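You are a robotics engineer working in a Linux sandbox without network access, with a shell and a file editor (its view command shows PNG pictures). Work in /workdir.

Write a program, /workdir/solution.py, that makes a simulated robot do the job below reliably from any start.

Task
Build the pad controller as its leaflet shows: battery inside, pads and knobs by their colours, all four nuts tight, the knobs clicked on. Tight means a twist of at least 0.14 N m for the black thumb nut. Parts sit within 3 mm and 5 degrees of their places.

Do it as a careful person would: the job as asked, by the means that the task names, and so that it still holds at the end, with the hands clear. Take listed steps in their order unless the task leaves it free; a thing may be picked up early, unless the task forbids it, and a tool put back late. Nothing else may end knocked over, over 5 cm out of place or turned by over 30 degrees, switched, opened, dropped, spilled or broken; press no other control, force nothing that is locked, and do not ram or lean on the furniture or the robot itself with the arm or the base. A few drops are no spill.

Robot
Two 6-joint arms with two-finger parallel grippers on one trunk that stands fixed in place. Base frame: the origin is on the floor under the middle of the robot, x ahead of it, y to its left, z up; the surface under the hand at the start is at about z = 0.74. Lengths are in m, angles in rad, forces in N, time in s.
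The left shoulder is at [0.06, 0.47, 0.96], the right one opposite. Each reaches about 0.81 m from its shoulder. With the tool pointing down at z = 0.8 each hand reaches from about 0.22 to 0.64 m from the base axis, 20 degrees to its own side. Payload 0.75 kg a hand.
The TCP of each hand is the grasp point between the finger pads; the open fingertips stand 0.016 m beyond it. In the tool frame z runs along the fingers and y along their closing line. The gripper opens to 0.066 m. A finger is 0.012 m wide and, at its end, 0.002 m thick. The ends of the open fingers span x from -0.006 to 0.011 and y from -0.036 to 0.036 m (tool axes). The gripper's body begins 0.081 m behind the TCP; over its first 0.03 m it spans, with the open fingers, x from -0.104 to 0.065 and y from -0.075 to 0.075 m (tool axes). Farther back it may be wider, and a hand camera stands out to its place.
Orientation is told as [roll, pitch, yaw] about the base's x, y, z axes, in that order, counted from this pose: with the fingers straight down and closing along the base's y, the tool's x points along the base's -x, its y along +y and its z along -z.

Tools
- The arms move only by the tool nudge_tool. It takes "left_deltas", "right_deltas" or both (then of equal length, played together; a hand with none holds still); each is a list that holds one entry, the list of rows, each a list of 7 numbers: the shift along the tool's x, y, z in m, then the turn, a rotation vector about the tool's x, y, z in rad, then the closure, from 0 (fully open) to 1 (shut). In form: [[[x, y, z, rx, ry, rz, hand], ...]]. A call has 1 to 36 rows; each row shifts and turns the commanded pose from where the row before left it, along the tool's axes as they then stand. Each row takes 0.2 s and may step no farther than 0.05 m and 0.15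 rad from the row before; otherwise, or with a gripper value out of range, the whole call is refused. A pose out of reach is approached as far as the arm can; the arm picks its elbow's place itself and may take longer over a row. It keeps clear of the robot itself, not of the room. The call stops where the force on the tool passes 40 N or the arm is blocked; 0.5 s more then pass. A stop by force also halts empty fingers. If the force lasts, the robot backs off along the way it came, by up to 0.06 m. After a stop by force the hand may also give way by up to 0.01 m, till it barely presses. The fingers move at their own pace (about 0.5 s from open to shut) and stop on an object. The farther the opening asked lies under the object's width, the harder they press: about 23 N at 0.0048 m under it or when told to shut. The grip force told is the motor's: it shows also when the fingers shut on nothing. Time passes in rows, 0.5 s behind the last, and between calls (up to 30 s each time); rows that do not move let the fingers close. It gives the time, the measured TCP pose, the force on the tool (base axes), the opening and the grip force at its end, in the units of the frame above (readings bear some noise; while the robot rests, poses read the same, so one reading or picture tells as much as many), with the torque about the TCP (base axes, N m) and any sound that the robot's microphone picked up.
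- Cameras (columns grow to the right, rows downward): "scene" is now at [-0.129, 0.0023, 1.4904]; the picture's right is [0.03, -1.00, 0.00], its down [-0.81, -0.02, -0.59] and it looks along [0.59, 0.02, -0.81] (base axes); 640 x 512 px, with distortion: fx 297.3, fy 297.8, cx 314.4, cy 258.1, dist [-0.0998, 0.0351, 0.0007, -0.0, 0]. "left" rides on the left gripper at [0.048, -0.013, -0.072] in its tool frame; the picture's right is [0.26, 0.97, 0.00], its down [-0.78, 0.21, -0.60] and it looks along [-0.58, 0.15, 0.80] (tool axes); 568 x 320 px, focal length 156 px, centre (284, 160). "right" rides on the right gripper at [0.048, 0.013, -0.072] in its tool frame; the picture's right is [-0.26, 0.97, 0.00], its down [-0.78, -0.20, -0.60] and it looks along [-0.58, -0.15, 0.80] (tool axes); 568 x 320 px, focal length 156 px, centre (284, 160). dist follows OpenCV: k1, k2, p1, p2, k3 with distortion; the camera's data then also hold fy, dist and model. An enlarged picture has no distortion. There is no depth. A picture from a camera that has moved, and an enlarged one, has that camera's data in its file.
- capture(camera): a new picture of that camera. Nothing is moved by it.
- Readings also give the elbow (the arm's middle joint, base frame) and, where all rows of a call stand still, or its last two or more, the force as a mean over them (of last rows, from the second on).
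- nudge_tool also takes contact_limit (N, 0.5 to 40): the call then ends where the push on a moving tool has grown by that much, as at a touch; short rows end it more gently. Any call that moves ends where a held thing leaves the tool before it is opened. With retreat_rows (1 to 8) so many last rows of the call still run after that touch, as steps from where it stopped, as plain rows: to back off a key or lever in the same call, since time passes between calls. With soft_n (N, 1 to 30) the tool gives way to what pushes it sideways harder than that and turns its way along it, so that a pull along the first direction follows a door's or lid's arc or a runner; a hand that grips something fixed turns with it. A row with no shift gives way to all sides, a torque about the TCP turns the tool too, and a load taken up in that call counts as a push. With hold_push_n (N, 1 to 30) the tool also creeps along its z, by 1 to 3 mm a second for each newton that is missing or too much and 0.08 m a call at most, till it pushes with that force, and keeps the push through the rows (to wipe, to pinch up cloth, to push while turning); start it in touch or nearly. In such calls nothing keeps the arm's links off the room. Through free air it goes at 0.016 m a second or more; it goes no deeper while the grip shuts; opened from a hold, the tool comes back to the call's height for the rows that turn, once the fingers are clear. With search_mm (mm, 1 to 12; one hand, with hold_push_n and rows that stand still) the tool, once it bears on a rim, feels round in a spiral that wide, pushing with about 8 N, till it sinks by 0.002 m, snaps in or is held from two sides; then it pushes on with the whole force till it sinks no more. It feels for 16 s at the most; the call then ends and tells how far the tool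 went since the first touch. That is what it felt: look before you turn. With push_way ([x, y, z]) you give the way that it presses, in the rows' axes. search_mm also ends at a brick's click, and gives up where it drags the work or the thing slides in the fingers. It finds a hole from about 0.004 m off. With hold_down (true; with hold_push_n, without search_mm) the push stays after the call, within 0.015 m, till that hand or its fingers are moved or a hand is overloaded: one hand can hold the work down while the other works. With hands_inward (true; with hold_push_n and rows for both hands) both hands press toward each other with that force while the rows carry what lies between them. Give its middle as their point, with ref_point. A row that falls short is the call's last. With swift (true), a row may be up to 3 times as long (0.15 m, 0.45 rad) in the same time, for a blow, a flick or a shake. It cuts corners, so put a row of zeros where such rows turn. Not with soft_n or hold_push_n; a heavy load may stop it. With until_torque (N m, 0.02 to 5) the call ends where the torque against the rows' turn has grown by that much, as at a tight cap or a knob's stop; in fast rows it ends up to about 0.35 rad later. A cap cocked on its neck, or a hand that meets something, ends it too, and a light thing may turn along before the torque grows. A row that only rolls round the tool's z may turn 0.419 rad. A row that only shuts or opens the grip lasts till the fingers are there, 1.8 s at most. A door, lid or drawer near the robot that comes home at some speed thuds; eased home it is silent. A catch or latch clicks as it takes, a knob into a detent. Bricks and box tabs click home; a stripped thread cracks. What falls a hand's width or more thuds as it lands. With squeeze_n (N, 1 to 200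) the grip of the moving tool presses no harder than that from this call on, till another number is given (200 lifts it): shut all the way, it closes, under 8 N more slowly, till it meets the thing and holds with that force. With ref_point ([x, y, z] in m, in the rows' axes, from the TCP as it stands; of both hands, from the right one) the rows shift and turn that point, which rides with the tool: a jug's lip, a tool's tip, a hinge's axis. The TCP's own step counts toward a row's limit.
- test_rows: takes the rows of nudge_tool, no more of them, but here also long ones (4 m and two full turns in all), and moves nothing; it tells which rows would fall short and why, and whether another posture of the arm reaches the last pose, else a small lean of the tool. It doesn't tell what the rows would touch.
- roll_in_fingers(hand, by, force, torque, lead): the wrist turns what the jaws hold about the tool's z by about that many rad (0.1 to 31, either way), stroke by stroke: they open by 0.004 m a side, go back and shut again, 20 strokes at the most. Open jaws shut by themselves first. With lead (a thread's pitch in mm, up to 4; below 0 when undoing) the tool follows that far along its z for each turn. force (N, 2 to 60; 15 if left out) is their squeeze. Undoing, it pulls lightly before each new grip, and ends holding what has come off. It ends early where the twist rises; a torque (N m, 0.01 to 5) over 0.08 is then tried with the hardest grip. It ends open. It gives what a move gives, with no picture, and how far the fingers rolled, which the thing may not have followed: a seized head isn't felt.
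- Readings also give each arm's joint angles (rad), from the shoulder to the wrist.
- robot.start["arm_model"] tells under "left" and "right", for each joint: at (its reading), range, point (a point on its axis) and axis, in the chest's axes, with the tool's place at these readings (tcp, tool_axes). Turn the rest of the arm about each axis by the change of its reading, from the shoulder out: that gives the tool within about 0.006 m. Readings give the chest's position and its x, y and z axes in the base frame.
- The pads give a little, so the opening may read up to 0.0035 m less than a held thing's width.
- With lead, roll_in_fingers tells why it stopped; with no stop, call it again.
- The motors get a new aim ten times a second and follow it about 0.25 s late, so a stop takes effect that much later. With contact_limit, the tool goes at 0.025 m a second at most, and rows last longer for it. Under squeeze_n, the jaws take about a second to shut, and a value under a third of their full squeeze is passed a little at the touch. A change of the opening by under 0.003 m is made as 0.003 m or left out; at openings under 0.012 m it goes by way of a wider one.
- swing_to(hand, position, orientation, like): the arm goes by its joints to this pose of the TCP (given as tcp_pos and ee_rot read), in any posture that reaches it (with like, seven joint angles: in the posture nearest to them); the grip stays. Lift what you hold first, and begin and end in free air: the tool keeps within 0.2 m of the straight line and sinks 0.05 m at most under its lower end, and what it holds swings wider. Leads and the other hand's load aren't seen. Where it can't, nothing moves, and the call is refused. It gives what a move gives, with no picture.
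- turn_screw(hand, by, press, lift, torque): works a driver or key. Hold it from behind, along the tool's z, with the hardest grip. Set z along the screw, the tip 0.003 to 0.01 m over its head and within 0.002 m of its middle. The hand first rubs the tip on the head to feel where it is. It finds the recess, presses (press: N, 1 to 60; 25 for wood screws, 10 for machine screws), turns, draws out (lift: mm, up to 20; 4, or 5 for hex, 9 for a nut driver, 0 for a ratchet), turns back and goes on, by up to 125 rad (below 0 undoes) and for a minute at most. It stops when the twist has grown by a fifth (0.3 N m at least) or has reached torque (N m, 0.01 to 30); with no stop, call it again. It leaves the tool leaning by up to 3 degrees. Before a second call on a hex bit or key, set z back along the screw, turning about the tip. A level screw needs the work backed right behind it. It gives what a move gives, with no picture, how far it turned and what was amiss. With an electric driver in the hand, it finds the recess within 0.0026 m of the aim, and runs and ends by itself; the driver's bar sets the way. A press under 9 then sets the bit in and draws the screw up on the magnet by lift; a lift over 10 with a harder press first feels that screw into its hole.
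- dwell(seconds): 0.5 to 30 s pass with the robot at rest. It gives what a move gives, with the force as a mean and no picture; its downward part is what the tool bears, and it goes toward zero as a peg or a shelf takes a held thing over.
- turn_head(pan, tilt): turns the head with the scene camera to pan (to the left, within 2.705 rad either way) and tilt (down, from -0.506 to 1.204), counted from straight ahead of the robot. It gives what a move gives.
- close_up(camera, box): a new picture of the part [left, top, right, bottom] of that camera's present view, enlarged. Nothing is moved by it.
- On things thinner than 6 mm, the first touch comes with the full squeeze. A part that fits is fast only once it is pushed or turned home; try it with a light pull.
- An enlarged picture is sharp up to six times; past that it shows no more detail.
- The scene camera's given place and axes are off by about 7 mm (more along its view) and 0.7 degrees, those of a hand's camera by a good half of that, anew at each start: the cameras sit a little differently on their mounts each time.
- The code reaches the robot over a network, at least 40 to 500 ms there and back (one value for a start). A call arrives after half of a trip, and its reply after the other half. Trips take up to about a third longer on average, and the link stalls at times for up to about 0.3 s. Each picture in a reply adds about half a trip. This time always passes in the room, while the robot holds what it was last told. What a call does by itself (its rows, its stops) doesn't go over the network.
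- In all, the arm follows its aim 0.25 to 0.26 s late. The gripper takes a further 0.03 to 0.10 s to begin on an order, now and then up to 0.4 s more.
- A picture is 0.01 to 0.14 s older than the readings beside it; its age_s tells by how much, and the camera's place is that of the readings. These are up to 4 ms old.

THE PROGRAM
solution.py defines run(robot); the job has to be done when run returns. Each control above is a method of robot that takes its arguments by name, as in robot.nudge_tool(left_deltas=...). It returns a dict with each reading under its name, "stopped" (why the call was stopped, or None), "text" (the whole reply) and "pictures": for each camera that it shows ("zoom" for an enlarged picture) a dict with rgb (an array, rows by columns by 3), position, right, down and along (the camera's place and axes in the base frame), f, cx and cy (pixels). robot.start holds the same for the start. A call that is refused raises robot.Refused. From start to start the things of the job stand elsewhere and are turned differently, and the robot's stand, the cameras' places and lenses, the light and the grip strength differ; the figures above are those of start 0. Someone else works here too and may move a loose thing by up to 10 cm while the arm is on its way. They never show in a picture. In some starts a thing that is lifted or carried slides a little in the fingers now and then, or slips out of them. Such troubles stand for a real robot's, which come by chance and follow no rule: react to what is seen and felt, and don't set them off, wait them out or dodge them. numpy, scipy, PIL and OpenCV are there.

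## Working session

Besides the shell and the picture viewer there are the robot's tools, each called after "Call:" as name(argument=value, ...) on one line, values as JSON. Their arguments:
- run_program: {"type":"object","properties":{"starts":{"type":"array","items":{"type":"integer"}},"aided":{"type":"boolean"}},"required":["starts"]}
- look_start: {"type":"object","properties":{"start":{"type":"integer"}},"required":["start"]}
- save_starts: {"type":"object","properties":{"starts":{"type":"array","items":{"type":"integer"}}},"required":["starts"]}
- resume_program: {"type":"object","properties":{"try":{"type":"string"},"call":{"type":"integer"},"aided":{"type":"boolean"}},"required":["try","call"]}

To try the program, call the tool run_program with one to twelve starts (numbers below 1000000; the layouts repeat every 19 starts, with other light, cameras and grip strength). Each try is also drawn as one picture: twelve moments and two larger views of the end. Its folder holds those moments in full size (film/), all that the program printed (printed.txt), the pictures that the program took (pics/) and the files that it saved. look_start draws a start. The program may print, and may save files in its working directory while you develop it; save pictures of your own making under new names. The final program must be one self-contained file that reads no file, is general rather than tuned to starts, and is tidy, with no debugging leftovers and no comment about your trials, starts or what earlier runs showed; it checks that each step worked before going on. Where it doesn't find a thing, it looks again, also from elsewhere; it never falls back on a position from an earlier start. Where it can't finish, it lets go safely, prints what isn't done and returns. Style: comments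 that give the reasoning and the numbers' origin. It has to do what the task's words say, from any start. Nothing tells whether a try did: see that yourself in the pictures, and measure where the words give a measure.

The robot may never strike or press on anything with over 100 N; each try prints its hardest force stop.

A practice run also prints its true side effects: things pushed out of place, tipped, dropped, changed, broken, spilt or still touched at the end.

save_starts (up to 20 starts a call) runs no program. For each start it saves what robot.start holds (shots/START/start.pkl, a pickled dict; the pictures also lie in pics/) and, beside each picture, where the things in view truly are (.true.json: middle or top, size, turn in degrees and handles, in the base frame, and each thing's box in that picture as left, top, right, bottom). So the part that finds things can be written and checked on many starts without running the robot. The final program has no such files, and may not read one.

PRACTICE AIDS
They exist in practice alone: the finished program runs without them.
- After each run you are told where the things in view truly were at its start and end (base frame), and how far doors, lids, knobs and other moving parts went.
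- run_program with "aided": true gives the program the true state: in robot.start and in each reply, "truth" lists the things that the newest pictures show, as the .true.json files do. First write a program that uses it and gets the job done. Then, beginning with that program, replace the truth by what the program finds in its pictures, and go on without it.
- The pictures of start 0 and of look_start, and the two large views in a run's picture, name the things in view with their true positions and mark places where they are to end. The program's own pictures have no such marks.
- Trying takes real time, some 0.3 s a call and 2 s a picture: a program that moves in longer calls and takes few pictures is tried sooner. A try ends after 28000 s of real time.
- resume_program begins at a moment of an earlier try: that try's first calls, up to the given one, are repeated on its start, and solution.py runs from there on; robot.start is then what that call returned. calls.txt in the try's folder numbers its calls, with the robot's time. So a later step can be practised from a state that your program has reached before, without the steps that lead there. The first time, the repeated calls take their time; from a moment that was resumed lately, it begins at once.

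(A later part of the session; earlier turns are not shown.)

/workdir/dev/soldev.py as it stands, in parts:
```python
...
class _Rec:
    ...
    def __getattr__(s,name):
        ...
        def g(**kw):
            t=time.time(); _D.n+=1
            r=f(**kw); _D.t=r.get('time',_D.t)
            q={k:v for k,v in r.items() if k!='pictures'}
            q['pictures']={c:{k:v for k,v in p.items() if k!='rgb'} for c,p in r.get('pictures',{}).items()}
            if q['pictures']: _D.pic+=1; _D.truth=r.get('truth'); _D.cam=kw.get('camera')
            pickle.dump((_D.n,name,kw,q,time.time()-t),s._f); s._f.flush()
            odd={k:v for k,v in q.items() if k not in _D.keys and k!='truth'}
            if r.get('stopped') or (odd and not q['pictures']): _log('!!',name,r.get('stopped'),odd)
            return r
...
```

```bash
cd /workdir; sed -i "s/if k not in _D.keys and k!='truth'}/if k not in _D.keys and k!='truth' and 'allow a turn' not in k and 'mean' not in k}/" dev/tail.py; grep -v 'allow a turn' runs/010_start0/trace.txt | sed -n '13,175p' | grep -v 'learn_.* = True' | cut -c1-190
```

```text
  12      7 > calibrate left
  13     13   fingers_to 40.00 = . gap 40.0 tool(359.3 469.8 257.7 y0.1 t0.5)  
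  14     13     fit#10 learn_fingers s0.98 L105 d[ 4.4 -1.9 -2.4  0.4 -0.6 -0.2]
  15     14   fingers_to 20.00 = . gap 19.8 tool(359.3 469.8 257.4 y0.1 t0.6)  
  16     14     fit#11 learn_fingers s0.99 L118 d[ 0.3 -0.1 -0.7  0.2 -0.3  0. ]
  18     17     fit#12 learn_joints s0.93 L2942 d[ 9.8 14.2 -0.8  1.7 -2.6 -3. ]
  20     22     fit#13 learn_joints s0.91 L2530 d[-0.6  0.  -0.5 -0.1 -0.  -0.1]
  22     26     fit#14 learn_joints s0.92 L2840 d[ 0.4 -1.3  0.2 -0.1  0.2 -0.2]
  25     35     fit#15 learn_joints s0.95 L2878 d[-0.1  0.5  0.1  0.3  0.1 -0.2]
  27     39     fit#16 learn_joints s0.95 L2500 d[ 0.3  0.4 -0.  -0.1 -0.2 -0. ]
  29     44     fit#17 learn_joints s0.92 L2732 d[ 0.1 -0.1 -0.1 -0.1 -0.1 -0. ]
  30     47 > calibrate right
  31     48   fingers_to 40.00 = . gap 40.0 tool(358.8 -470.1 256.6 y0.0 t0.7)  
  32     48     fit#18 learn_fingers s0.90 L108 d[-0.9 -1.   1.9 -0.1 -0.3  0.1]
  33     49   fingers_to 20.00 = . gap 19.8 tool(358.8 -470.1 256.5 y0.0 t0.7)  
  34     49     fit#19 learn_fingers s0.92 L120 d[ 0.2  0.1 -0.5 -0.  -0.2 -0. ]
  36     52     fit#20 learn_joints s1.00 L2225 d[-7.9 -3.8 -0.2 -0.8 -0.9 -0.4]
  38     57     fit#21 learn_joints s1.00 L1912 d[ 0.2  0.6  0.  -0.1 -0.  -0.1]
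  40     61     fit#22 learn_joints s1.00 L2290 d[-0.7  1.3  0.7  0.2  0.2  0. ]
  42     67     fit#23 learn_joints s0.90 L2365 d[ 0.3 -0.8 -0.6 -0.1  0.1 -0.1]
  44     72     fit#24 learn_joints s1.00 L2202 d[-0.4  0.   0.2  0.1 -0.1  0. ]
  46     76     fit#25 learn_joints s0.97 L2262 d[-0.2 -0.2 -0.1 -0.1 -0.1  0.1]
  48     82     fit#26 learn_joints s1.00 L2200 d[-0.  -0.3  0.1  0.1 -0.1 -0. ]
  49     85 > step slot battery [0. 0.]
  49     85   > bring_case_near 
  49     85     working_place  = (370.0 -15.0 0.0 y180.0 t0.0)   
  49     85     by_way_of orange knob(322.9 8.2 -0.0 y0.0 t0.1) (428.0 -60.0 38.5 y180.0 t0.0) False . = move right c0.5 lean0 at[0.  0.  3.5] gy0 ->(420.0 -180.0 0.0 y180.0 t0.0)   
  49     85     > pick orange knob(322.9 8.2 -0.0 y0.0 t0.1) move right c0.5 lean0 at[0.  0.  3.5] gy0 ->(420.0 -180.0 0.0 y180.0 t0.0)
  52     96         fit#27 sight s0.91 L124 d[-1.5 -0.5  2.5 -0.2 -0.6  0. ]
  52     96       sight right orange knob(322.9 8.2 -0.0 y-150.0 t0.1) = True (324.0 9.3 2.5 y-150.0 t0.6) true-est [-3.1  8.6 -3. ] y103.0 t0  
  54     98       settle (320.8 7.4 38.0 y-150.0 t0.6) 1.50 = 0.65  [2 calls] 
  59    102       settle (320.8 7.4 25.0 y-150.0 t0.6) 0.60 = 0.93  [5 calls] 
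  61    104       fingers_to 0 = . gap 13.8 tool(321.3 7.9 21.7 y-150.0 t0.6)  
  63    105         fit#28 sight_load s0.95 L81 d[-0.1  0.1 -0.8 -0.4 -0.7 -0. ]
  63    105       sight_load right = None held tip-in-part [-0.6 -0.1  4. ] up-in-tool [0.8 0.2] gap 13.8 true-est [-3.4  8.9 -1.9] y103.0 t0  
  63    105     > set_down right (420.0 -180.0 0.0 y180.0 t0.0)
  65    108         fit#29 sight_load s0.97 L81 d[-0.1  0.   0.3 -0.2 -0.5  0. ]
  65    108       sight_load right = None held tip-in-part [-0.5 -0.2  3.8] up-in-tool [1.3 0.5] gap 13.8 true-est [-3.1 10.4 -2. ] y73.0 t1  
  67    110       settle (416.2 -179.7 23.7 y-180.0 t1.4) 2.00 = 1.53  [2 calls] 
  68    111       lower right (416.2 -179.7 19.7 y-180.0 t1.4) 2.00 = 1.39 F[-4.4 -4.1  4.9] tool(417.1 -178.6 21.1 y-179.9 t1.6)  
  69    112       fingers_to 24.80 = . gap 24.6 tool(418.2 -178.6 21.0 y-179.9 t1.8)  
  71    115       fingers_to 40.00 = . gap 39.7 tool(417.4 -177.1 62.0 y-179.6 t1.7)  
  72    115         fit#30 sight s0.92 L121 d[-0.6 -0.5  0.1 -0.  -0.6 -0. ]
  72    115       sight right orange knob(421.1 -178.8 1.4 y-179.9 t0.3) = True (421.6 -178.3 1.5 y-179.9 t0.3) true-est [-2.7 10.3 -2. ] y73.0 t0  
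  72    115     by_way_of nut(394.7 -63.9 -0.0 y-0.0 t0.0) (456.0 43.0 37.5 y180.0 t0.0) False . = move left c1.2 lean-20 at[1.4 0.  6.7] gy0 ->(320.0 160.0 0.0 y30.0 t0.0)   
  72    115     > pick nut(394.7 -63.9 -0.0 y-0.0 t0.0) move left c1.2 lean-20 at[1.4 0.  6.7] gy0 ->(320.0 160.0 0.0 y30.0 t0.0)
  75    127         fit#31 sight s0.88 L111 d[-0.   0.1 -1.6  0.1  0.   0. ]
  75    127       sight left nut(394.7 -63.9 -0.0 y-60.0 t0.0) = True (394.8 -63.8 -1.7 y-60.0 t0.1) true-est [-1.8  9.8  1.2] y16.0 t0  
  78    130       settle (394.6 -63.5 37.5 y-60.0 t20.0) 1.50 = 1.38  [3 calls] 
  80    132       settle (394.6 -63.5 24.5 y-60.0 t20.0) 0.60 = 0.33  [2 calls] 
  82    134       fingers_to 0 = . gap 19.5 tool(394.9 -64.4 21.5 y-59.9 t20.1)  
  84    135         fit#32 sight_load s0.92 L86 d[ 0.1  0.1 -0.1 -0.2  1.7 -0.1]
  84    135       sight_load left = None held tip-in-part [ 2.  -0.1  6.9] up-in-tool [-21.8   0. ] gap 19.5 true-est [-2.2 10.2  2.2] y16.0 t0  
  84    135     > set_down left (320.0 160.0 0.0 y30.0 t0.0)
  86    141         fit#33 sight_load s0.95 L86 d[-0. -0. -0. -0. -0.  0.]
  86    141       sight_load left = None held tip-in-part [ 2.  -0.1  6.9] up-in-tool [-21.8   0. ] gap 19.5 true-est [-2.7 10.   0.6] y106.0 t2  
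  87    142       settle (319.8 159.8 27.3 y30.1 t21.8) 2.00 = 0.44   
  89    143       lower left (319.8 159.8 23.3 y30.1 t21.8) 2.00 = -1.37 F[-1.1  2.6  4. ] tool(320.0 161.6 21.9 y29.8 t21.8) [2 calls] 
  90    144       fingers_to 30.50 = . gap 30.7 tool(320.4 160.0 21.5 y29.9 t21.7)  
  92    146       fingers_to 40.00 = . gap 39.7 tool(320.7 160.0 60.9 y29.9 t21.7)  
  93    146         fit#34 sight s0.97 L111 d[-0.4 -0.6 -0.3 -0.2  0.9 -0. ]
  93    146       sight left nut(320.0 161.9 -1.4 y29.8 t0.4) = True (320.0 161.2 -1.7 y29.7 t0.9) true-est [-2.1  9.7  1.2] y106.0 t0  
  93    146     by_way_of battery(421.9 -5.2 -0.1 y112.4 t0.1) (370.0 -15.0 5.7 y180.0 t0.0) False . = move right c1.6 lean20 at[ 1.4 -0.   7.7] gy180 ->(380.0 -325.0 0.0 y-60.0 t0.0)   
  93    146     > pick battery(421.9 -5.2 -0.1 y112.4 t0.1) move right c1.6 lean20 at[ 1.4 -0.   7.7] gy180 ->(380.0 -325.0 0.0 y-60.0 t0.0)
  96    157         fit#35 sight s0.79 L196 d[ 0.4 -0.2 -1.9 -0.1  0.4  0.5]
  96    157       sight right battery(421.9 -5.2 -0.1 y112.4 t0.1) = True (421.9 -4.8 -1.9 y112.9 t0.5) true-est [-1.9  9.7  1.4] y113.0 t0  
  97    158       settle (424.9 -11.9 35.5 y-67.1 t19.6) 1.50 = 0.70   
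  99    160       settle (424.9 -11.9 22.5 y-67.1 t19.6) 0.60 = 0.57  [2 calls] 
 101    162       fingers_to 0 = . gap 25.3 tool(425.4 -11.4 20.2 y-66.9 t19.4)  
 103    163         fit#36 sight_load s0.75 L162 d[ 0.7 -0.2  0.9 -3.8 -1.4 -0.7]
 103    163       sight_load right = None held tip-in-part [ 1.  -0.3  7.5] up-in-tool [18.5 -3.3] gap 25.3 true-est [-1.4  9.4  1.9] y113.0 t0  
 103    163     > set_down right (380.0 -325.0 0.0 y-60.0 t0.0)
 105    170         fit#37 sight_load s0.74 L199 d[-0.6 -0.3 -0.1 -1.7  3.5  1.4]
 105    170       sight_load right = None held tip-in-part [ 1.2 -0.2  7.6] up-in-tool [21.9 -5. ] gap 25.3 true-est [-1.7  9.3  0.7] y-59.0 t4  
 107    172       settle (374.6 -318.3 24.9 y118.7 t22.6) 2.00 = 1.01  [2 calls] 
 109    174       lower right (374.6 -318.3 20.9 y118.7 t22.6) 2.00 = 0.42 F[-1.1 -0.7  7. ] tool(373.6 -320.1 21.3 y118.3 t22.6) [2 calls] 
 110    175       fingers_to 36.30 = . gap 36.5 tool(373.3 -320.0 21.1 y118.5 t22.5)  
 112    178       fingers_to 40.00 = . gap 40.3 tool(370.4 -322.5 59.9 y118.3 t22.3)  
 113    178         fit#38 sight s0.75 L236 d[ 0.3  1.4 -4.2  0.4  0.  -0.5]
 113    178       sight right battery(379.0 -326.9 0.4 y-60.4 t0.1) = True (380.3 -326.4 -3.8 y-60.9 t0.4) true-est [-2.3  9.5  3.3] y-61.0 t0  
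 113    178     next_move case(542.6 -15.9 0.2 y-90.2 t0.1) (370.0 -15.0 0.0 y180.0 t0.0) False = move right c0.9 lean10 at[98.6  0.7 18.9] gy-90 ->(370.0 -15.0 0.0 y180.0 t0.0) True   
 113    178     > pick case(542.6 -15.9 0.2 y-90.2 t0.1) move right c0.9 lean10 at[98.6  0.7 18.9] gy-90 ->(370.0 -15.0 0.0 y180.0 t0.0)
 115    183         fit#39 sight s0.83 L805 d[-0.6  0.2  0.9 -0.2  0.1 -0. ]
 115    183       sight right case(542.6 -15.9 0.2 y-90.2 t0.1) = True (542.9 -15.2 1.1 y-90.2 t0.3) true-est [-3.  10.3 -1.3] y-90.0 t0  
 117    185       settle (536.7 -113.9 56.8 y179.8 t9.7) 1.50 = 1.00  [2 calls] 
 120    188       settle (536.7 -113.9 37.8 y179.8 t9.7) 0.60 = 0.30  [3 calls] 
 122    189       fingers_to 0 = . gap 2.9 tool(538.2 -112.3 37.2 y179.8 t10.0)  
 124    190         fit#40 sight_load s0.83 L530 d[ 1.7  1.6 -5.7  0.3 -3.1 -0.6]
 124    190       sight_load right = None held tip-in-part [98.3  1.8 21.7] up-in-tool [10.  -3.6] gap 3.2 true-est [-2.3 10.2 -1. ] y-90.0 t4  
 124    190     > set_down right (370.0 -15.0 0.0 y180.0 t0.0)
 126    196         fit#41 sight_load s0.89 L638 d[ 2.7  2.1 -9.2  0.5 -5.1 -1.2]
 126    196       sight_load right = None held tip-in-part [97.9  1.9 22.2] up-in-tool [ 9.6 -8.7] gap 4.2 true-est [-2.   9.9 -1.8] y179.0 t4  
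 127    197       settle (269.6 -10.4 41.1 y91.0 t13.0) 2.00 = 1.71   
 128    198       lower right (269.6 -10.4 37.1 y91.0 t13.0) 2.00 = 1.41 F[ 2.2  7.7 -5.5] tool(271.3 -11.0 38.5 y91.1 t13.3)  
 129    199       fingers_to 15.20 = . gap 15.4 tool(272.2 -9.5 42.1 y90.9 t13.1)  
 131    202       fingers_to 66.00 = . gap 65.9 tool(273.7 -9.4 89.0 y91.0 t13.4)  
 132    202         fit#42 sight s0.91 L1146 d[ 0.3  0.2 -0.6 -0.1 -0.6 -0.2]
 132    202       sight right case(372.0 -15.2 2.2 y-179.8 t0.4) = True (371.7 -15.4 1.5 y180.0 t0.2) true-est [-2.8  9.5 -1.7] y-180.0 t0  
 132    202     > look_round 
 133    207       > survey 
 137    207           fit#46 locate s0.94 L1279 d[-0.9  0.4 -2.4  0.1  0.2  0.1]
 137    207           fit#46 locate s0.94 L1276 d[-0.  0. -0.  0. -0. -0.]
 138    207           fit#47 locate s0.94 L3580 d[ 0.4  0.  -0.6 -0.1 -0.1 -0. ]
 138    207           fit#47 locate s0.94 L3582 d[-0.1  0.   0.1  0.  -0.   0. ]
 139    207           fit#48 locate s0.95 L2978 d[-0.1 -0.5  0.4  0.   0.   0. ]
 139    207           fit#48 locate s0.96 L2978 d[-0. -0.  0.  0.  0.  0.]
 139    207       survey  = None case(372.7 -15.8 -0.9 y-180.0 t0.1); board(480.5 248.0 16.1 y36.6 t2.0); plate(574.5 -282.0 18.2 y-91.5 t0.0); blue pad(289.8 97.8 -0.1 y12.2 t0.2); yellow p
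 139    207   TROUBLE step no battery is to be seen
 139    207 > recover 
 139    207   > look_round 
 139    207     > survey 
 143    207         fit#52 locate s0.95 L1274 d[ 0.5  0.1  0.5  0.   0.  -0. ]
 143    207         fit#52 locate s0.94 L1271 d[ 0.  0.  0.  0. -0. -0.]
 144    207         fit#53 locate s0.94 L3580 d[-0.1  0.   0.2 -0.   0.   0. ]
 144    207         fit#53 locate s0.94 L3580 d[-0.  0.  0.  0.  0.  0.]
 145    207         fit#54 locate s0.96 L2978 d[ 0.1  0.5 -0.3 -0.1  0.  -0. ]
 145    207         fit#54 locate s0.97 L2978 d[ 0.  0. -0.  0. -0.  0.]
 145    207     survey  = None case(372.2 -15.9 -0.4 y-180.0 t0.1); board(480.4 248.0 16.3 y36.6 t2.0); plate(575.0 -282.1 17.9 y-91.5 t0.0); blue pad(289.7 97.8 -0.1 y12.1 t0.2); yellow pad
 145    207 > step slot battery [0. 0.]
 145    207   TROUBLE step no battery is to be seen
 145    207 > recover 
 145    207   > look_round 
 145    207     > survey 
 149    207         fit#58 locate s0.95 L1277 d[ 0. -0. -0. -0.  0.  0.]
 149    207         fit#58 locate s0.95 L1272 d[ 0.  0.  0.  0. -0. -0.]
 150    207         fit#59 locate s0.94 L3582 d[ 0.1 -0.  -0.1 -0.  -0.   0. ]
 150    207         fit#59 locate s0.94 L3580 d[-0.  0.  0. -0.  0. -0.]
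 151    207         fit#60 locate s0.96 L2978 d[ 0. -0. -0.  0. -0.  0.]
 151    207         fit#60 locate s0.96 L2978 d[ 0.  0. -0. -0. -0.  0.]
 151    207     survey  = None case(372.1 -15.9 -0.4 y-180.0 t0.1); board(480.4 248.0 16.3 y36.6 t2.0); plate(575.0 -282.1 17.9 y-91.5 t0.0); blue pad(289.7 97.8 -0.1 y12.1 t0.2); yellow pad
```

View /workdir/runs/010_start0/film.png

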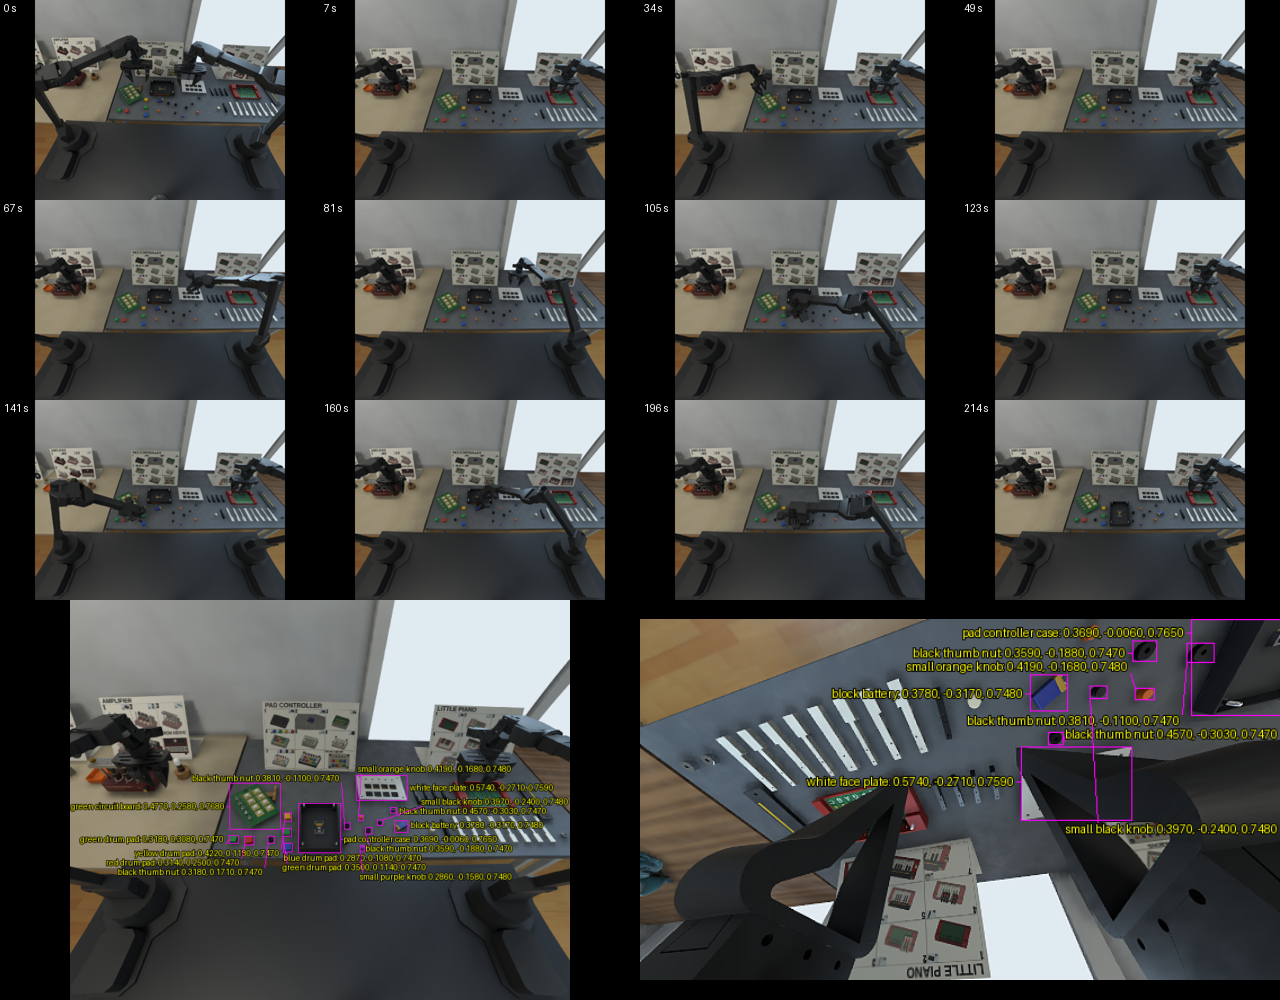

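```bash
cd /workdir && wc -l dev/src/*.py && cat dev/src/00* dev/src/10_geometry.py dev/src/20_shapes.py dev/src/30_parts.py
```

```text
  124 dev/src/10_geometry.py
  132 dev/src/20_shapes.py
  117 dev/src/30_parts.py
  237 dev/src/40_fit.py
  192 dev/src/50_finding.py
  222 dev/src/60_arm.py
  134 dev/src/70_bench.py
  207 dev/src/75_planning.py
  275 dev/src/80_job.py
 1640 total
import itertools

import cv2
import numpy as np

MM = 1e-3
DEG = np.pi / 180
UP = np.array([0.0, 0.0, 1.0])
TABLE = 0.74  # this and the shoulders' places are from the task
SHOULDERS = dict(left=np.array([0.06, 0.47, 0.96]), right=np.array([0.06, -0.47, 0.96]))


# ---------------------------------------------------------------------------------------------
# Poses. A pose is a 4 x 4 matrix; a twist is (shift, rotation vector) in the pose's own axes.
# ---------------------------------------------------------------------------------------------

def pose(rotation=None, at=(0, 0, 0)):
    result = np.eye(4)
    if rotation is not None:
        result[:3, :3] = rotation
    result[:3, 3] = at
    return result


def rot(vector):
    return cv2.Rodrigues(np.array(vector, float))[0]


def rot_x(a):
    c, s = np.cos(a), np.sin(a)
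    return np.array([[1, 0, 0], [0, c, -s], [0, s, c]])


def rot_y(a):
    c, s = np.cos(a), np.sin(a)
    return np.array([[c, 0, s], [0, 1, 0], [-s, 0, c]])


def rot_z(a):
    c, s = np.cos(a), np.sin(a)
    return np.array([[c, -s, 0], [s, c, 0], [0, 0, 1]])


def rotvec(r):
    axis = np.array([r[2, 1] - r[1, 2], r[0, 2] - r[2, 0], r[1, 0] - r[0, 1]]) / 2
    sine, cosine = norm(axis), (np.trace(r) - 1) / 2
    if sine < 1e-6:
        return axis if cosine > 0 else cv2.Rodrigues(np.array(r))[0].ravel()
    return axis * np.arctan2(sine, cosine) / sine


def inverse(p):
    return pose(p[:3, :3].T, -p[:3, :3].T @ p[:3, 3])


def moved(p, twist):
    return p @ pose(rot(twist[3:6]), twist[:3])


def twist_between(a, b):
    step = inverse(a) @ b
    return np.concatenate([step[:3, 3], rotvec(step[:3, :3])])


def adjoint(p):
    """Carries a twist from the axes of p to the axes that p is given in."""
    result = np.zeros((6, 6))
    result[:3, :3] = result[3:, 3:] = p[:3, :3]
    result[:3, 3:] = cross(p[:3, 3], p[:3, :3].T).T
    return result


def apply(p, points):
    return np.asarray(points) @ p[:3, :3].T + p[:3, 3]


def raised(p, height):
    return pose(at=(0, 0, height)) @ p


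def upright(x, y, z, yaw=0.0):
    return pose(rot_z(yaw), (x, y, z))


def yaw_of(p):
    return np.arctan2(p[1, 0] - p[0, 1], p[0, 0] + p[1, 1])


def tilt_of(p):
    return np.arccos(np.clip(p[2, 2], -1, 1))


def wrap(angle, period=2 * np.pi):
    return (angle + period / 2) % period - period / 2


def norm(v):
    v = np.asarray(v)
    return np.sqrt((v * v).sum(-1))


def unit(v):
    return v / (norm(v)[..., None] + 1e-12)


def dot(a, b):
    return np.einsum('...i,...i->...', a, b)


def cross(a, b):
    i, j = [1, 2, 0], [2, 0, 1]
    return a[..., i] * b[..., j] - a[..., j] * b[..., i]


def spread(shift, turn):
    """Covariance of a twist from its standard deviations in mm and degrees."""
    return np.diag(np.concatenate([np.broadcast_to(shift, 3) * MM,
                                   np.broadcast_to(turn, 3) * DEG]) ** 2)


def level_spread(p, shift, turn):
    """The same for the pose p, with the deviations given along the axes that p is given in."""
    to_own = adjoint(pose(p[:3, :3].T))
    return to_own @ spread(shift, turn) @ to_own.T


# ---------------------------------------------------------------------------------------------
# Shapes: convex solids that hide things, and sample points on the edges that a camera can see.
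# ---------------------------------------------------------------------------------------------

# Typical pixel values in the scene camera. Only hue and the sign of a contrast are relied on.
COLOURS = dict(red=(160, 52, 48), yellow=(185, 148, 35), green=(45, 120, 62), blue=(42, 78, 155),
               navy=(45, 54, 118), gold=(175, 135, 50), orange=(185, 95, 42), purple=(95, 58, 135),
               resist=(35, 90, 50), white=(190, 192, 195), black=(24, 25, 28), grey=(80, 84, 90),
               steel=(85, 86, 88))
TONE_AXES = np.array([[1 / 3, 1 / 3, 1 / 3], [0.707, -0.707, 0], [0.408, 0.408, -0.816]], np.float32)
SHARP, SMOOTH, PRINTED = 0, 1, 2  # a smooth edge (a cylinder's side) shows only as a silhouette


def tone(rgb):
    """Log brightness and two log colour ratios: exposure and shade change only the first."""
    return np.log(np.asarray(rgb, np.float32) + 10) @ TONE_AXES.T


def rectangle(width, depth, x=0.0, y=0.0):
    return np.array([[-1, -1], [1, -1], [1, 1], [-1, 1]]) * [width / 2, depth / 2] + [x, y]


def circle(diameter, x=0.0, y=0.0):
    angles = np.linspace(0, 2 * np.pi, 48 if diameter > 10 else 24, endpoint=False)
    return np.stack([np.cos(angles), np.sin(angles)], 1) * diameter / 2 + [x, y]


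def level(outline, z):
    return np.column_stack([outline, np.full(len(outline), float(z))])


def framed(points, margin):
    return (np.asarray(points)[:, None] + level(rectangle(2 * margin, 2 * margin), 0)).reshape(-1, 3)


class Shape:
    """Built in mm from anticlockwise outlines; kept in m."""

    def __init__(self, spacing=2.0):
        self.spacing = spacing
        self.edges = np.zeros((0, 21))
        self.solids = []
        self.planes = np.zeros((0, 10, 4))
        self.balls = np.zeros((0, 4))

    def edge(self, a, b, face, other_face, colour, kind=SHARP, beyond='grey', rounding=0.0, crease=0.5):
        """`crease` is the weight the edge has while both of its faces are in view."""
        count = max(1, int(round(norm(b - a) / self.spacing)))
        points = a + (np.arange(count)[:, None] + 0.5) / count * (b - a)
        rest = np.concatenate([unit(b - a), face, other_face, tone(COLOURS[colour]),
                               tone(COLOURS[beyond]), [kind, rounding * MM, crease]])
        self.edges = np.vstack([self.edges, np.hstack([points * MM, np.tile(rest, (count, 1))])])

    def prism(self, outline, z0, z1, colour=None, top=None, rounding=0.0, show='top side foot',
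              solid=True, **style):
        """A prism, or with `top` a frustum. Without a colour it only hides what lies behind it."""
        low, high = level(outline, z0), level(outline if top is None else top, z1)
        sides = unit(cross(np.roll(low, -1, 0) - low, high - low))
        if solid:
            few = np.arange(8) * len(low) // 8
            planes = np.vstack([np.column_stack([sides, dot(sides, low) * MM])[few],
                                [0, 0, 1, z1 * MM], [0, 0, -1, -z0 * MM]])
            planes[:, 3] -= rounding * MM
            corners = np.vstack([low, high]) * MM
            middle = corners.mean(0)
            self.solids.append(corners)
            self.planes = np.concatenate([self.planes, planes[None]])
            self.balls = np.vstack([self.balls, [*middle, norm(corners - middle).max()]])
        if colour is None:
            return self
        # A rounded solid is a smaller sharp one, grown again when it is projected.
        before = np.roll(sides, 1, 0)
        inset = rounding * (sides + before) / (1 + dot(sides, before))[:, None]
        low, high = low - inset + rounding * UP, high - inset - rounding * UP
        style['rounding'] = rounding
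        for i in range(len(low)):
            j = (i + 1) % len(low)
            if 'top' in show:
                self.edge(high[i], high[j], UP, sides[i], colour, **style)
            if 'foot' in show:
                self.edge(low[i], low[j], -UP, sides[i], colour, **style)
            if 'side' in show:
                self.edge(low[i], high[i], before[i], sides[i], colour,
                          SMOOTH if len(low) > 8 else SHARP, **style)
        return self

    def brink(self, outline, z, face, colour, hole=False, **style):
        """The edge where a level face ends at an upright wall, without any solid."""
        ring = level(outline[::-1] if hole else outline, z)
        for a, b in zip(ring, np.roll(ring, -1, 0)):
            self.edge(a, b, face, unit(cross(b - a, UP)), colour, **style)
        return self

    def hole(self, outline, z0, z1, colour):
        return self.brink(outline, z1, UP, colour, hole=True).brink(outline, z0, -UP, colour, hole=True)

    def printed(self, ring, face, colour, ground):
        for a, b in zip(ring, np.roll(ring, -1, 0)):
            self.edge(a, b, face, unit(cross(b - a, face)), colour, PRINTED, ground)
        return self

    def hides(self, points, eye, margin=0.0):
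        """Which points (in the shape's axes) the solids, grown by `margin`, hide from the eye."""
        rays = eye - points
        way = unit(rays)
        to_ball = eye - self.balls[:, :3]
        miss = dot(to_ball, to_ball) - (way @ to_ball.T) ** 2
        i, j = np.nonzero(miss < (self.balls[:, 3] + 2 * abs(margin)) ** 2)
        normals = self.planes[j, :, :3]
        room = self.planes[j, :, 3] + margin - dot(normals, points[i, None])
        rate = dot(normals, rays[i, None]) + 1e-15
        when = room / rate
        enter = np.where(rate < 0, when, 0).max(1, initial=0)
        leave = np.where(rate > 0, when, 1).min(1, initial=1)
        hidden = np.zeros(len(points), bool)
        hidden[i[enter < leave]] = True
        return hidden

    def add(self, other, at):
        """Take in another shape that has the pose `at` in this one's axes."""
        edges, planes, balls = other.edges.copy(), other.planes.copy(), other.balls.copy()
        edges[:, :12] = (edges[:, :12].reshape(-1, 3) @ at[:3, :3].T).reshape(-1, 12)
        edges[:, :3] += at[:3, 3]
        planes[..., :3] = planes[..., :3] @ at[:3, :3].T
        planes[..., 3] += planes[..., :3] @ at[:3, 3]
        balls[:, :3] = apply(at, balls[:, :3])
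        self.edges, self.balls = np.vstack([self.edges, edges]), np.vstack([self.balls, balls])
        self.planes = np.concatenate([self.planes, planes])
        self.solids += [apply(at, corners) for corners in other.solids]
        return self


# ---------------------------------------------------------------------------------------------
# The kit. Sizes (mm) were measured on enlarged pictures. Each part's origin is the middle of its
# underside; seen from the case's orange stripe, x runs to the right and y to the back.
# ---------------------------------------------------------------------------------------------

STUDS = [(-86, -58), (86, 58), (86, -58), (-86, 58)]  # crosswise, the order to tighten them in
SWITCHES = [(x, y) for y in (2, -42) for x in (-54, -18, 18, 54)]
SHAFTS = [(x, 45) for x in (-58, -29, 0, 29, 58)]
# The leaflet's view from above, in the order of the two lists before.
PAD_COLOURS = ['red', 'yellow', 'green', 'blue', 'blue', 'red', 'yellow', 'green']
KNOB_COLOURS = ['orange', 'black', 'purple', 'black', 'orange']
FLOOR_TOP, BAY_TOP, POST_TOP, WALL_TOP, STUD_TOP = 5.7, 14.7, 26.6, 35.5, 50.4
BOARD_THICKNESS, PLATE_THICKNESS = 1.6, 2.0


def case_shape():
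    shape = Shape(2.5)
    shape.prism(rectangle(200, 144), 2, WALL_TOP, 'black', rounding=0.5, crease=0.8, solid=False)
    shape.brink(rectangle(194.4, 138.4), WALL_TOP, UP, 'black', hole=True, beyond='black', crease=1)
    for side in (-1, 1):
        shape.prism(rectangle(200, 2.8, 0, side * 70.6), 2, WALL_TOP)
        shape.prism(rectangle(2.8, 144, side * 98.6, 0), 2, WALL_TOP)
    shape.prism(rectangle(196, 140), 2, FLOOR_TOP)
    stripe = rectangle(120, 5.9, 0, 18.45)
    shape.printed(np.insert(stripe, 1, -72.1, 1), np.array([0, -1.0, 0]), 'orange', 'black')
    shape.spacing = 1.2
    shape.printed(level(rectangle(11.8, 24.2, -17.1), FLOOR_TOP), UP, 'gold', 'black')
    for side in (-1, 1):
        for outline in (rectangle(3, 34.4, side * 26.75), rectangle(13.25, 3, side * 18.6, 15.7),
                        rectangle(13.25, 3, side * 18.6, -15.7)):
            shape.prism(outline, FLOOR_TOP, BAY_TOP, 'grey', show='top', beyond='black', crease=1)
    for x, y in STUDS:
        shape.prism(circle(13.8, x, y), 2, POST_TOP, 'black', show='top', beyond='black')
        shape.prism(circle(5.6, x, y), WALL_TOP, STUD_TOP - 1.5, 'white', show='side top', crease=0)
        shape.prism(circle(5.6, x, y), STUD_TOP - 1.5, STUD_TOP, 'white', circle(3.6, x, y), show='top', crease=0)
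    return shape


def board_shape():
    top = BOARD_THICKNESS
    shape = Shape(2.5).prism(rectangle(190, 134), 0, top, 'resist', crease=0.2)
    for x, y in STUDS:
        shape.hole(circle(7, x, y), 0, top, 'resist')
    for x, y in SWITCHES:
        body = rectangle(17.4, 17.4, x, y)
        shape.printed(level(rectangle(29.8, 29.8, x, y), top), UP, 'white', 'resist')
        shape.prism(body, top, top + 2.5, 'white', beyond='gold', crease=0)
        shape.prism(body, top + 2.5, top + 5.8, 'white', rectangle(13.2, 13.2, x, y), show='top',
                    beyond='gold', crease=0.3)
    for x, y in SHAFTS:
        shape.prism(rectangle(12.3, 12.3, x, y), top, top + 6, 'steel', show='top', beyond='resist')
        shape.prism(circle(5.6, x, y), top + 6, top + 18.1, 'steel', show='side top', crease=0)
        shape.prism(circle(5.6, x, y), top + 18.1, top + 19.6, 'steel', circle(3.6, x, y), show='top', crease=0)
    return shape


def plate_shape():
    top = PLATE_THICKNESS
    shape = Shape(2.5).prism(rectangle(200, 144), 0, top, 'white', solid=False)
    for outline in ([circle(7.1, *at) for at in STUDS] + [circle(8.05, *at) for at in SHAFTS]
                    + [rectangle(29, 29, *at) for at in SWITCHES]):
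        shape.hole(outline, 0, top, 'white')
    for depth, y in ((55.5, 44.25), (15, -20), (15.5, -64.25)):
        shape.prism(rectangle(200, depth, 0, y), 0, top)
    for width, x in ((31.5, -84.25), (7, -36), (7, 0), (7, 36), (31.5, 84.25)):
        shape.prism(rectangle(width, 73, x, -20), 0, top)
    return shape


def battery_shape():
    shape = Shape(1.2).prism(rectangle(37, 26, 5.5), 0, 17, 'navy', rounding=2, crease=0.1)
    return shape.prism(rectangle(8.5, 26, -17.25), 0, 17, 'gold', rounding=2, crease=0.1)


def pad_shape(colour):
    return Shape(1).prism(rectangle(26, 26), 0, 14.7, colour, rounding=1.2, crease=0.2)


def nut_shape():
    shape = Shape(1).prism(circle(21), 4, 15, 'black', rounding=0.5, crease=0.8)
    shape.prism(circle(12.6), 0, 4, 'black', show='side foot')
    for z, face, turn in ((15, UP, 1), (0, -UP, -1)):
        shape.printed(level(circle(6.5)[::turn], z), face, 'black', 'grey')
    return shape


def knob_shape(colour):
    crease = 0.8 if colour == 'black' else 0.2
    shape = Shape(1).prism(circle(15), 0, 9.5, colour, rounding=0.6, crease=0.1)
    return shape.prism(circle(14.3), 8.5, 17, colour, rounding=1, show='top side', crease=crease)


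class Kind:
    """`turns` is how many turns about its own z leave a part as it was (12 stands for round)."""

    def __init__(self, name, colour, shape, size, turns=1):
        self.name, self.colour, self.shape, self.turns = name, colour, shape, turns
        self.size = np.array(size) * MM
        self.middle = self.size * UP / 2
        self.corners = np.vstack([level(rectangle(*self.size[:2]), z) for z in (0, self.size[2])])
        self.variants = np.array([upright(0, 0, 0, 2 * np.pi * k / turns) for k in range(turns)])
        self.large = size[0] > 100
        self.round = turns == 12

    def __str__(self):
        return f'{self.colour} {self.name}' if self.name in ('pad', 'knob') else self.name


CASE = Kind('case', 'black', case_shape(), (200, 144, STUD_TOP))
BOARD = Kind('board', 'green', board_shape(), (190, 134, 21))
PLATE = Kind('plate', 'white', plate_shape(), (200, 144, PLATE_THICKNESS))
BATTERY = Kind('battery', 'navy', battery_shape(), (48, 26, 17))
NUT = Kind('nut', 'black', nut_shape(), (21, 21, 15), 12)
PADS = {colour: Kind('pad', colour, pad_shape(colour), (26, 26, 14.7), 4) for colour in set(PAD_COLOURS)}
KNOBS = {colour: Kind('knob', colour, knob_shape(colour), (15, 15, 17), 12) for colour in set(KNOB_COLOURS)}cat: 'dev/src/00*': No such file or directory
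```

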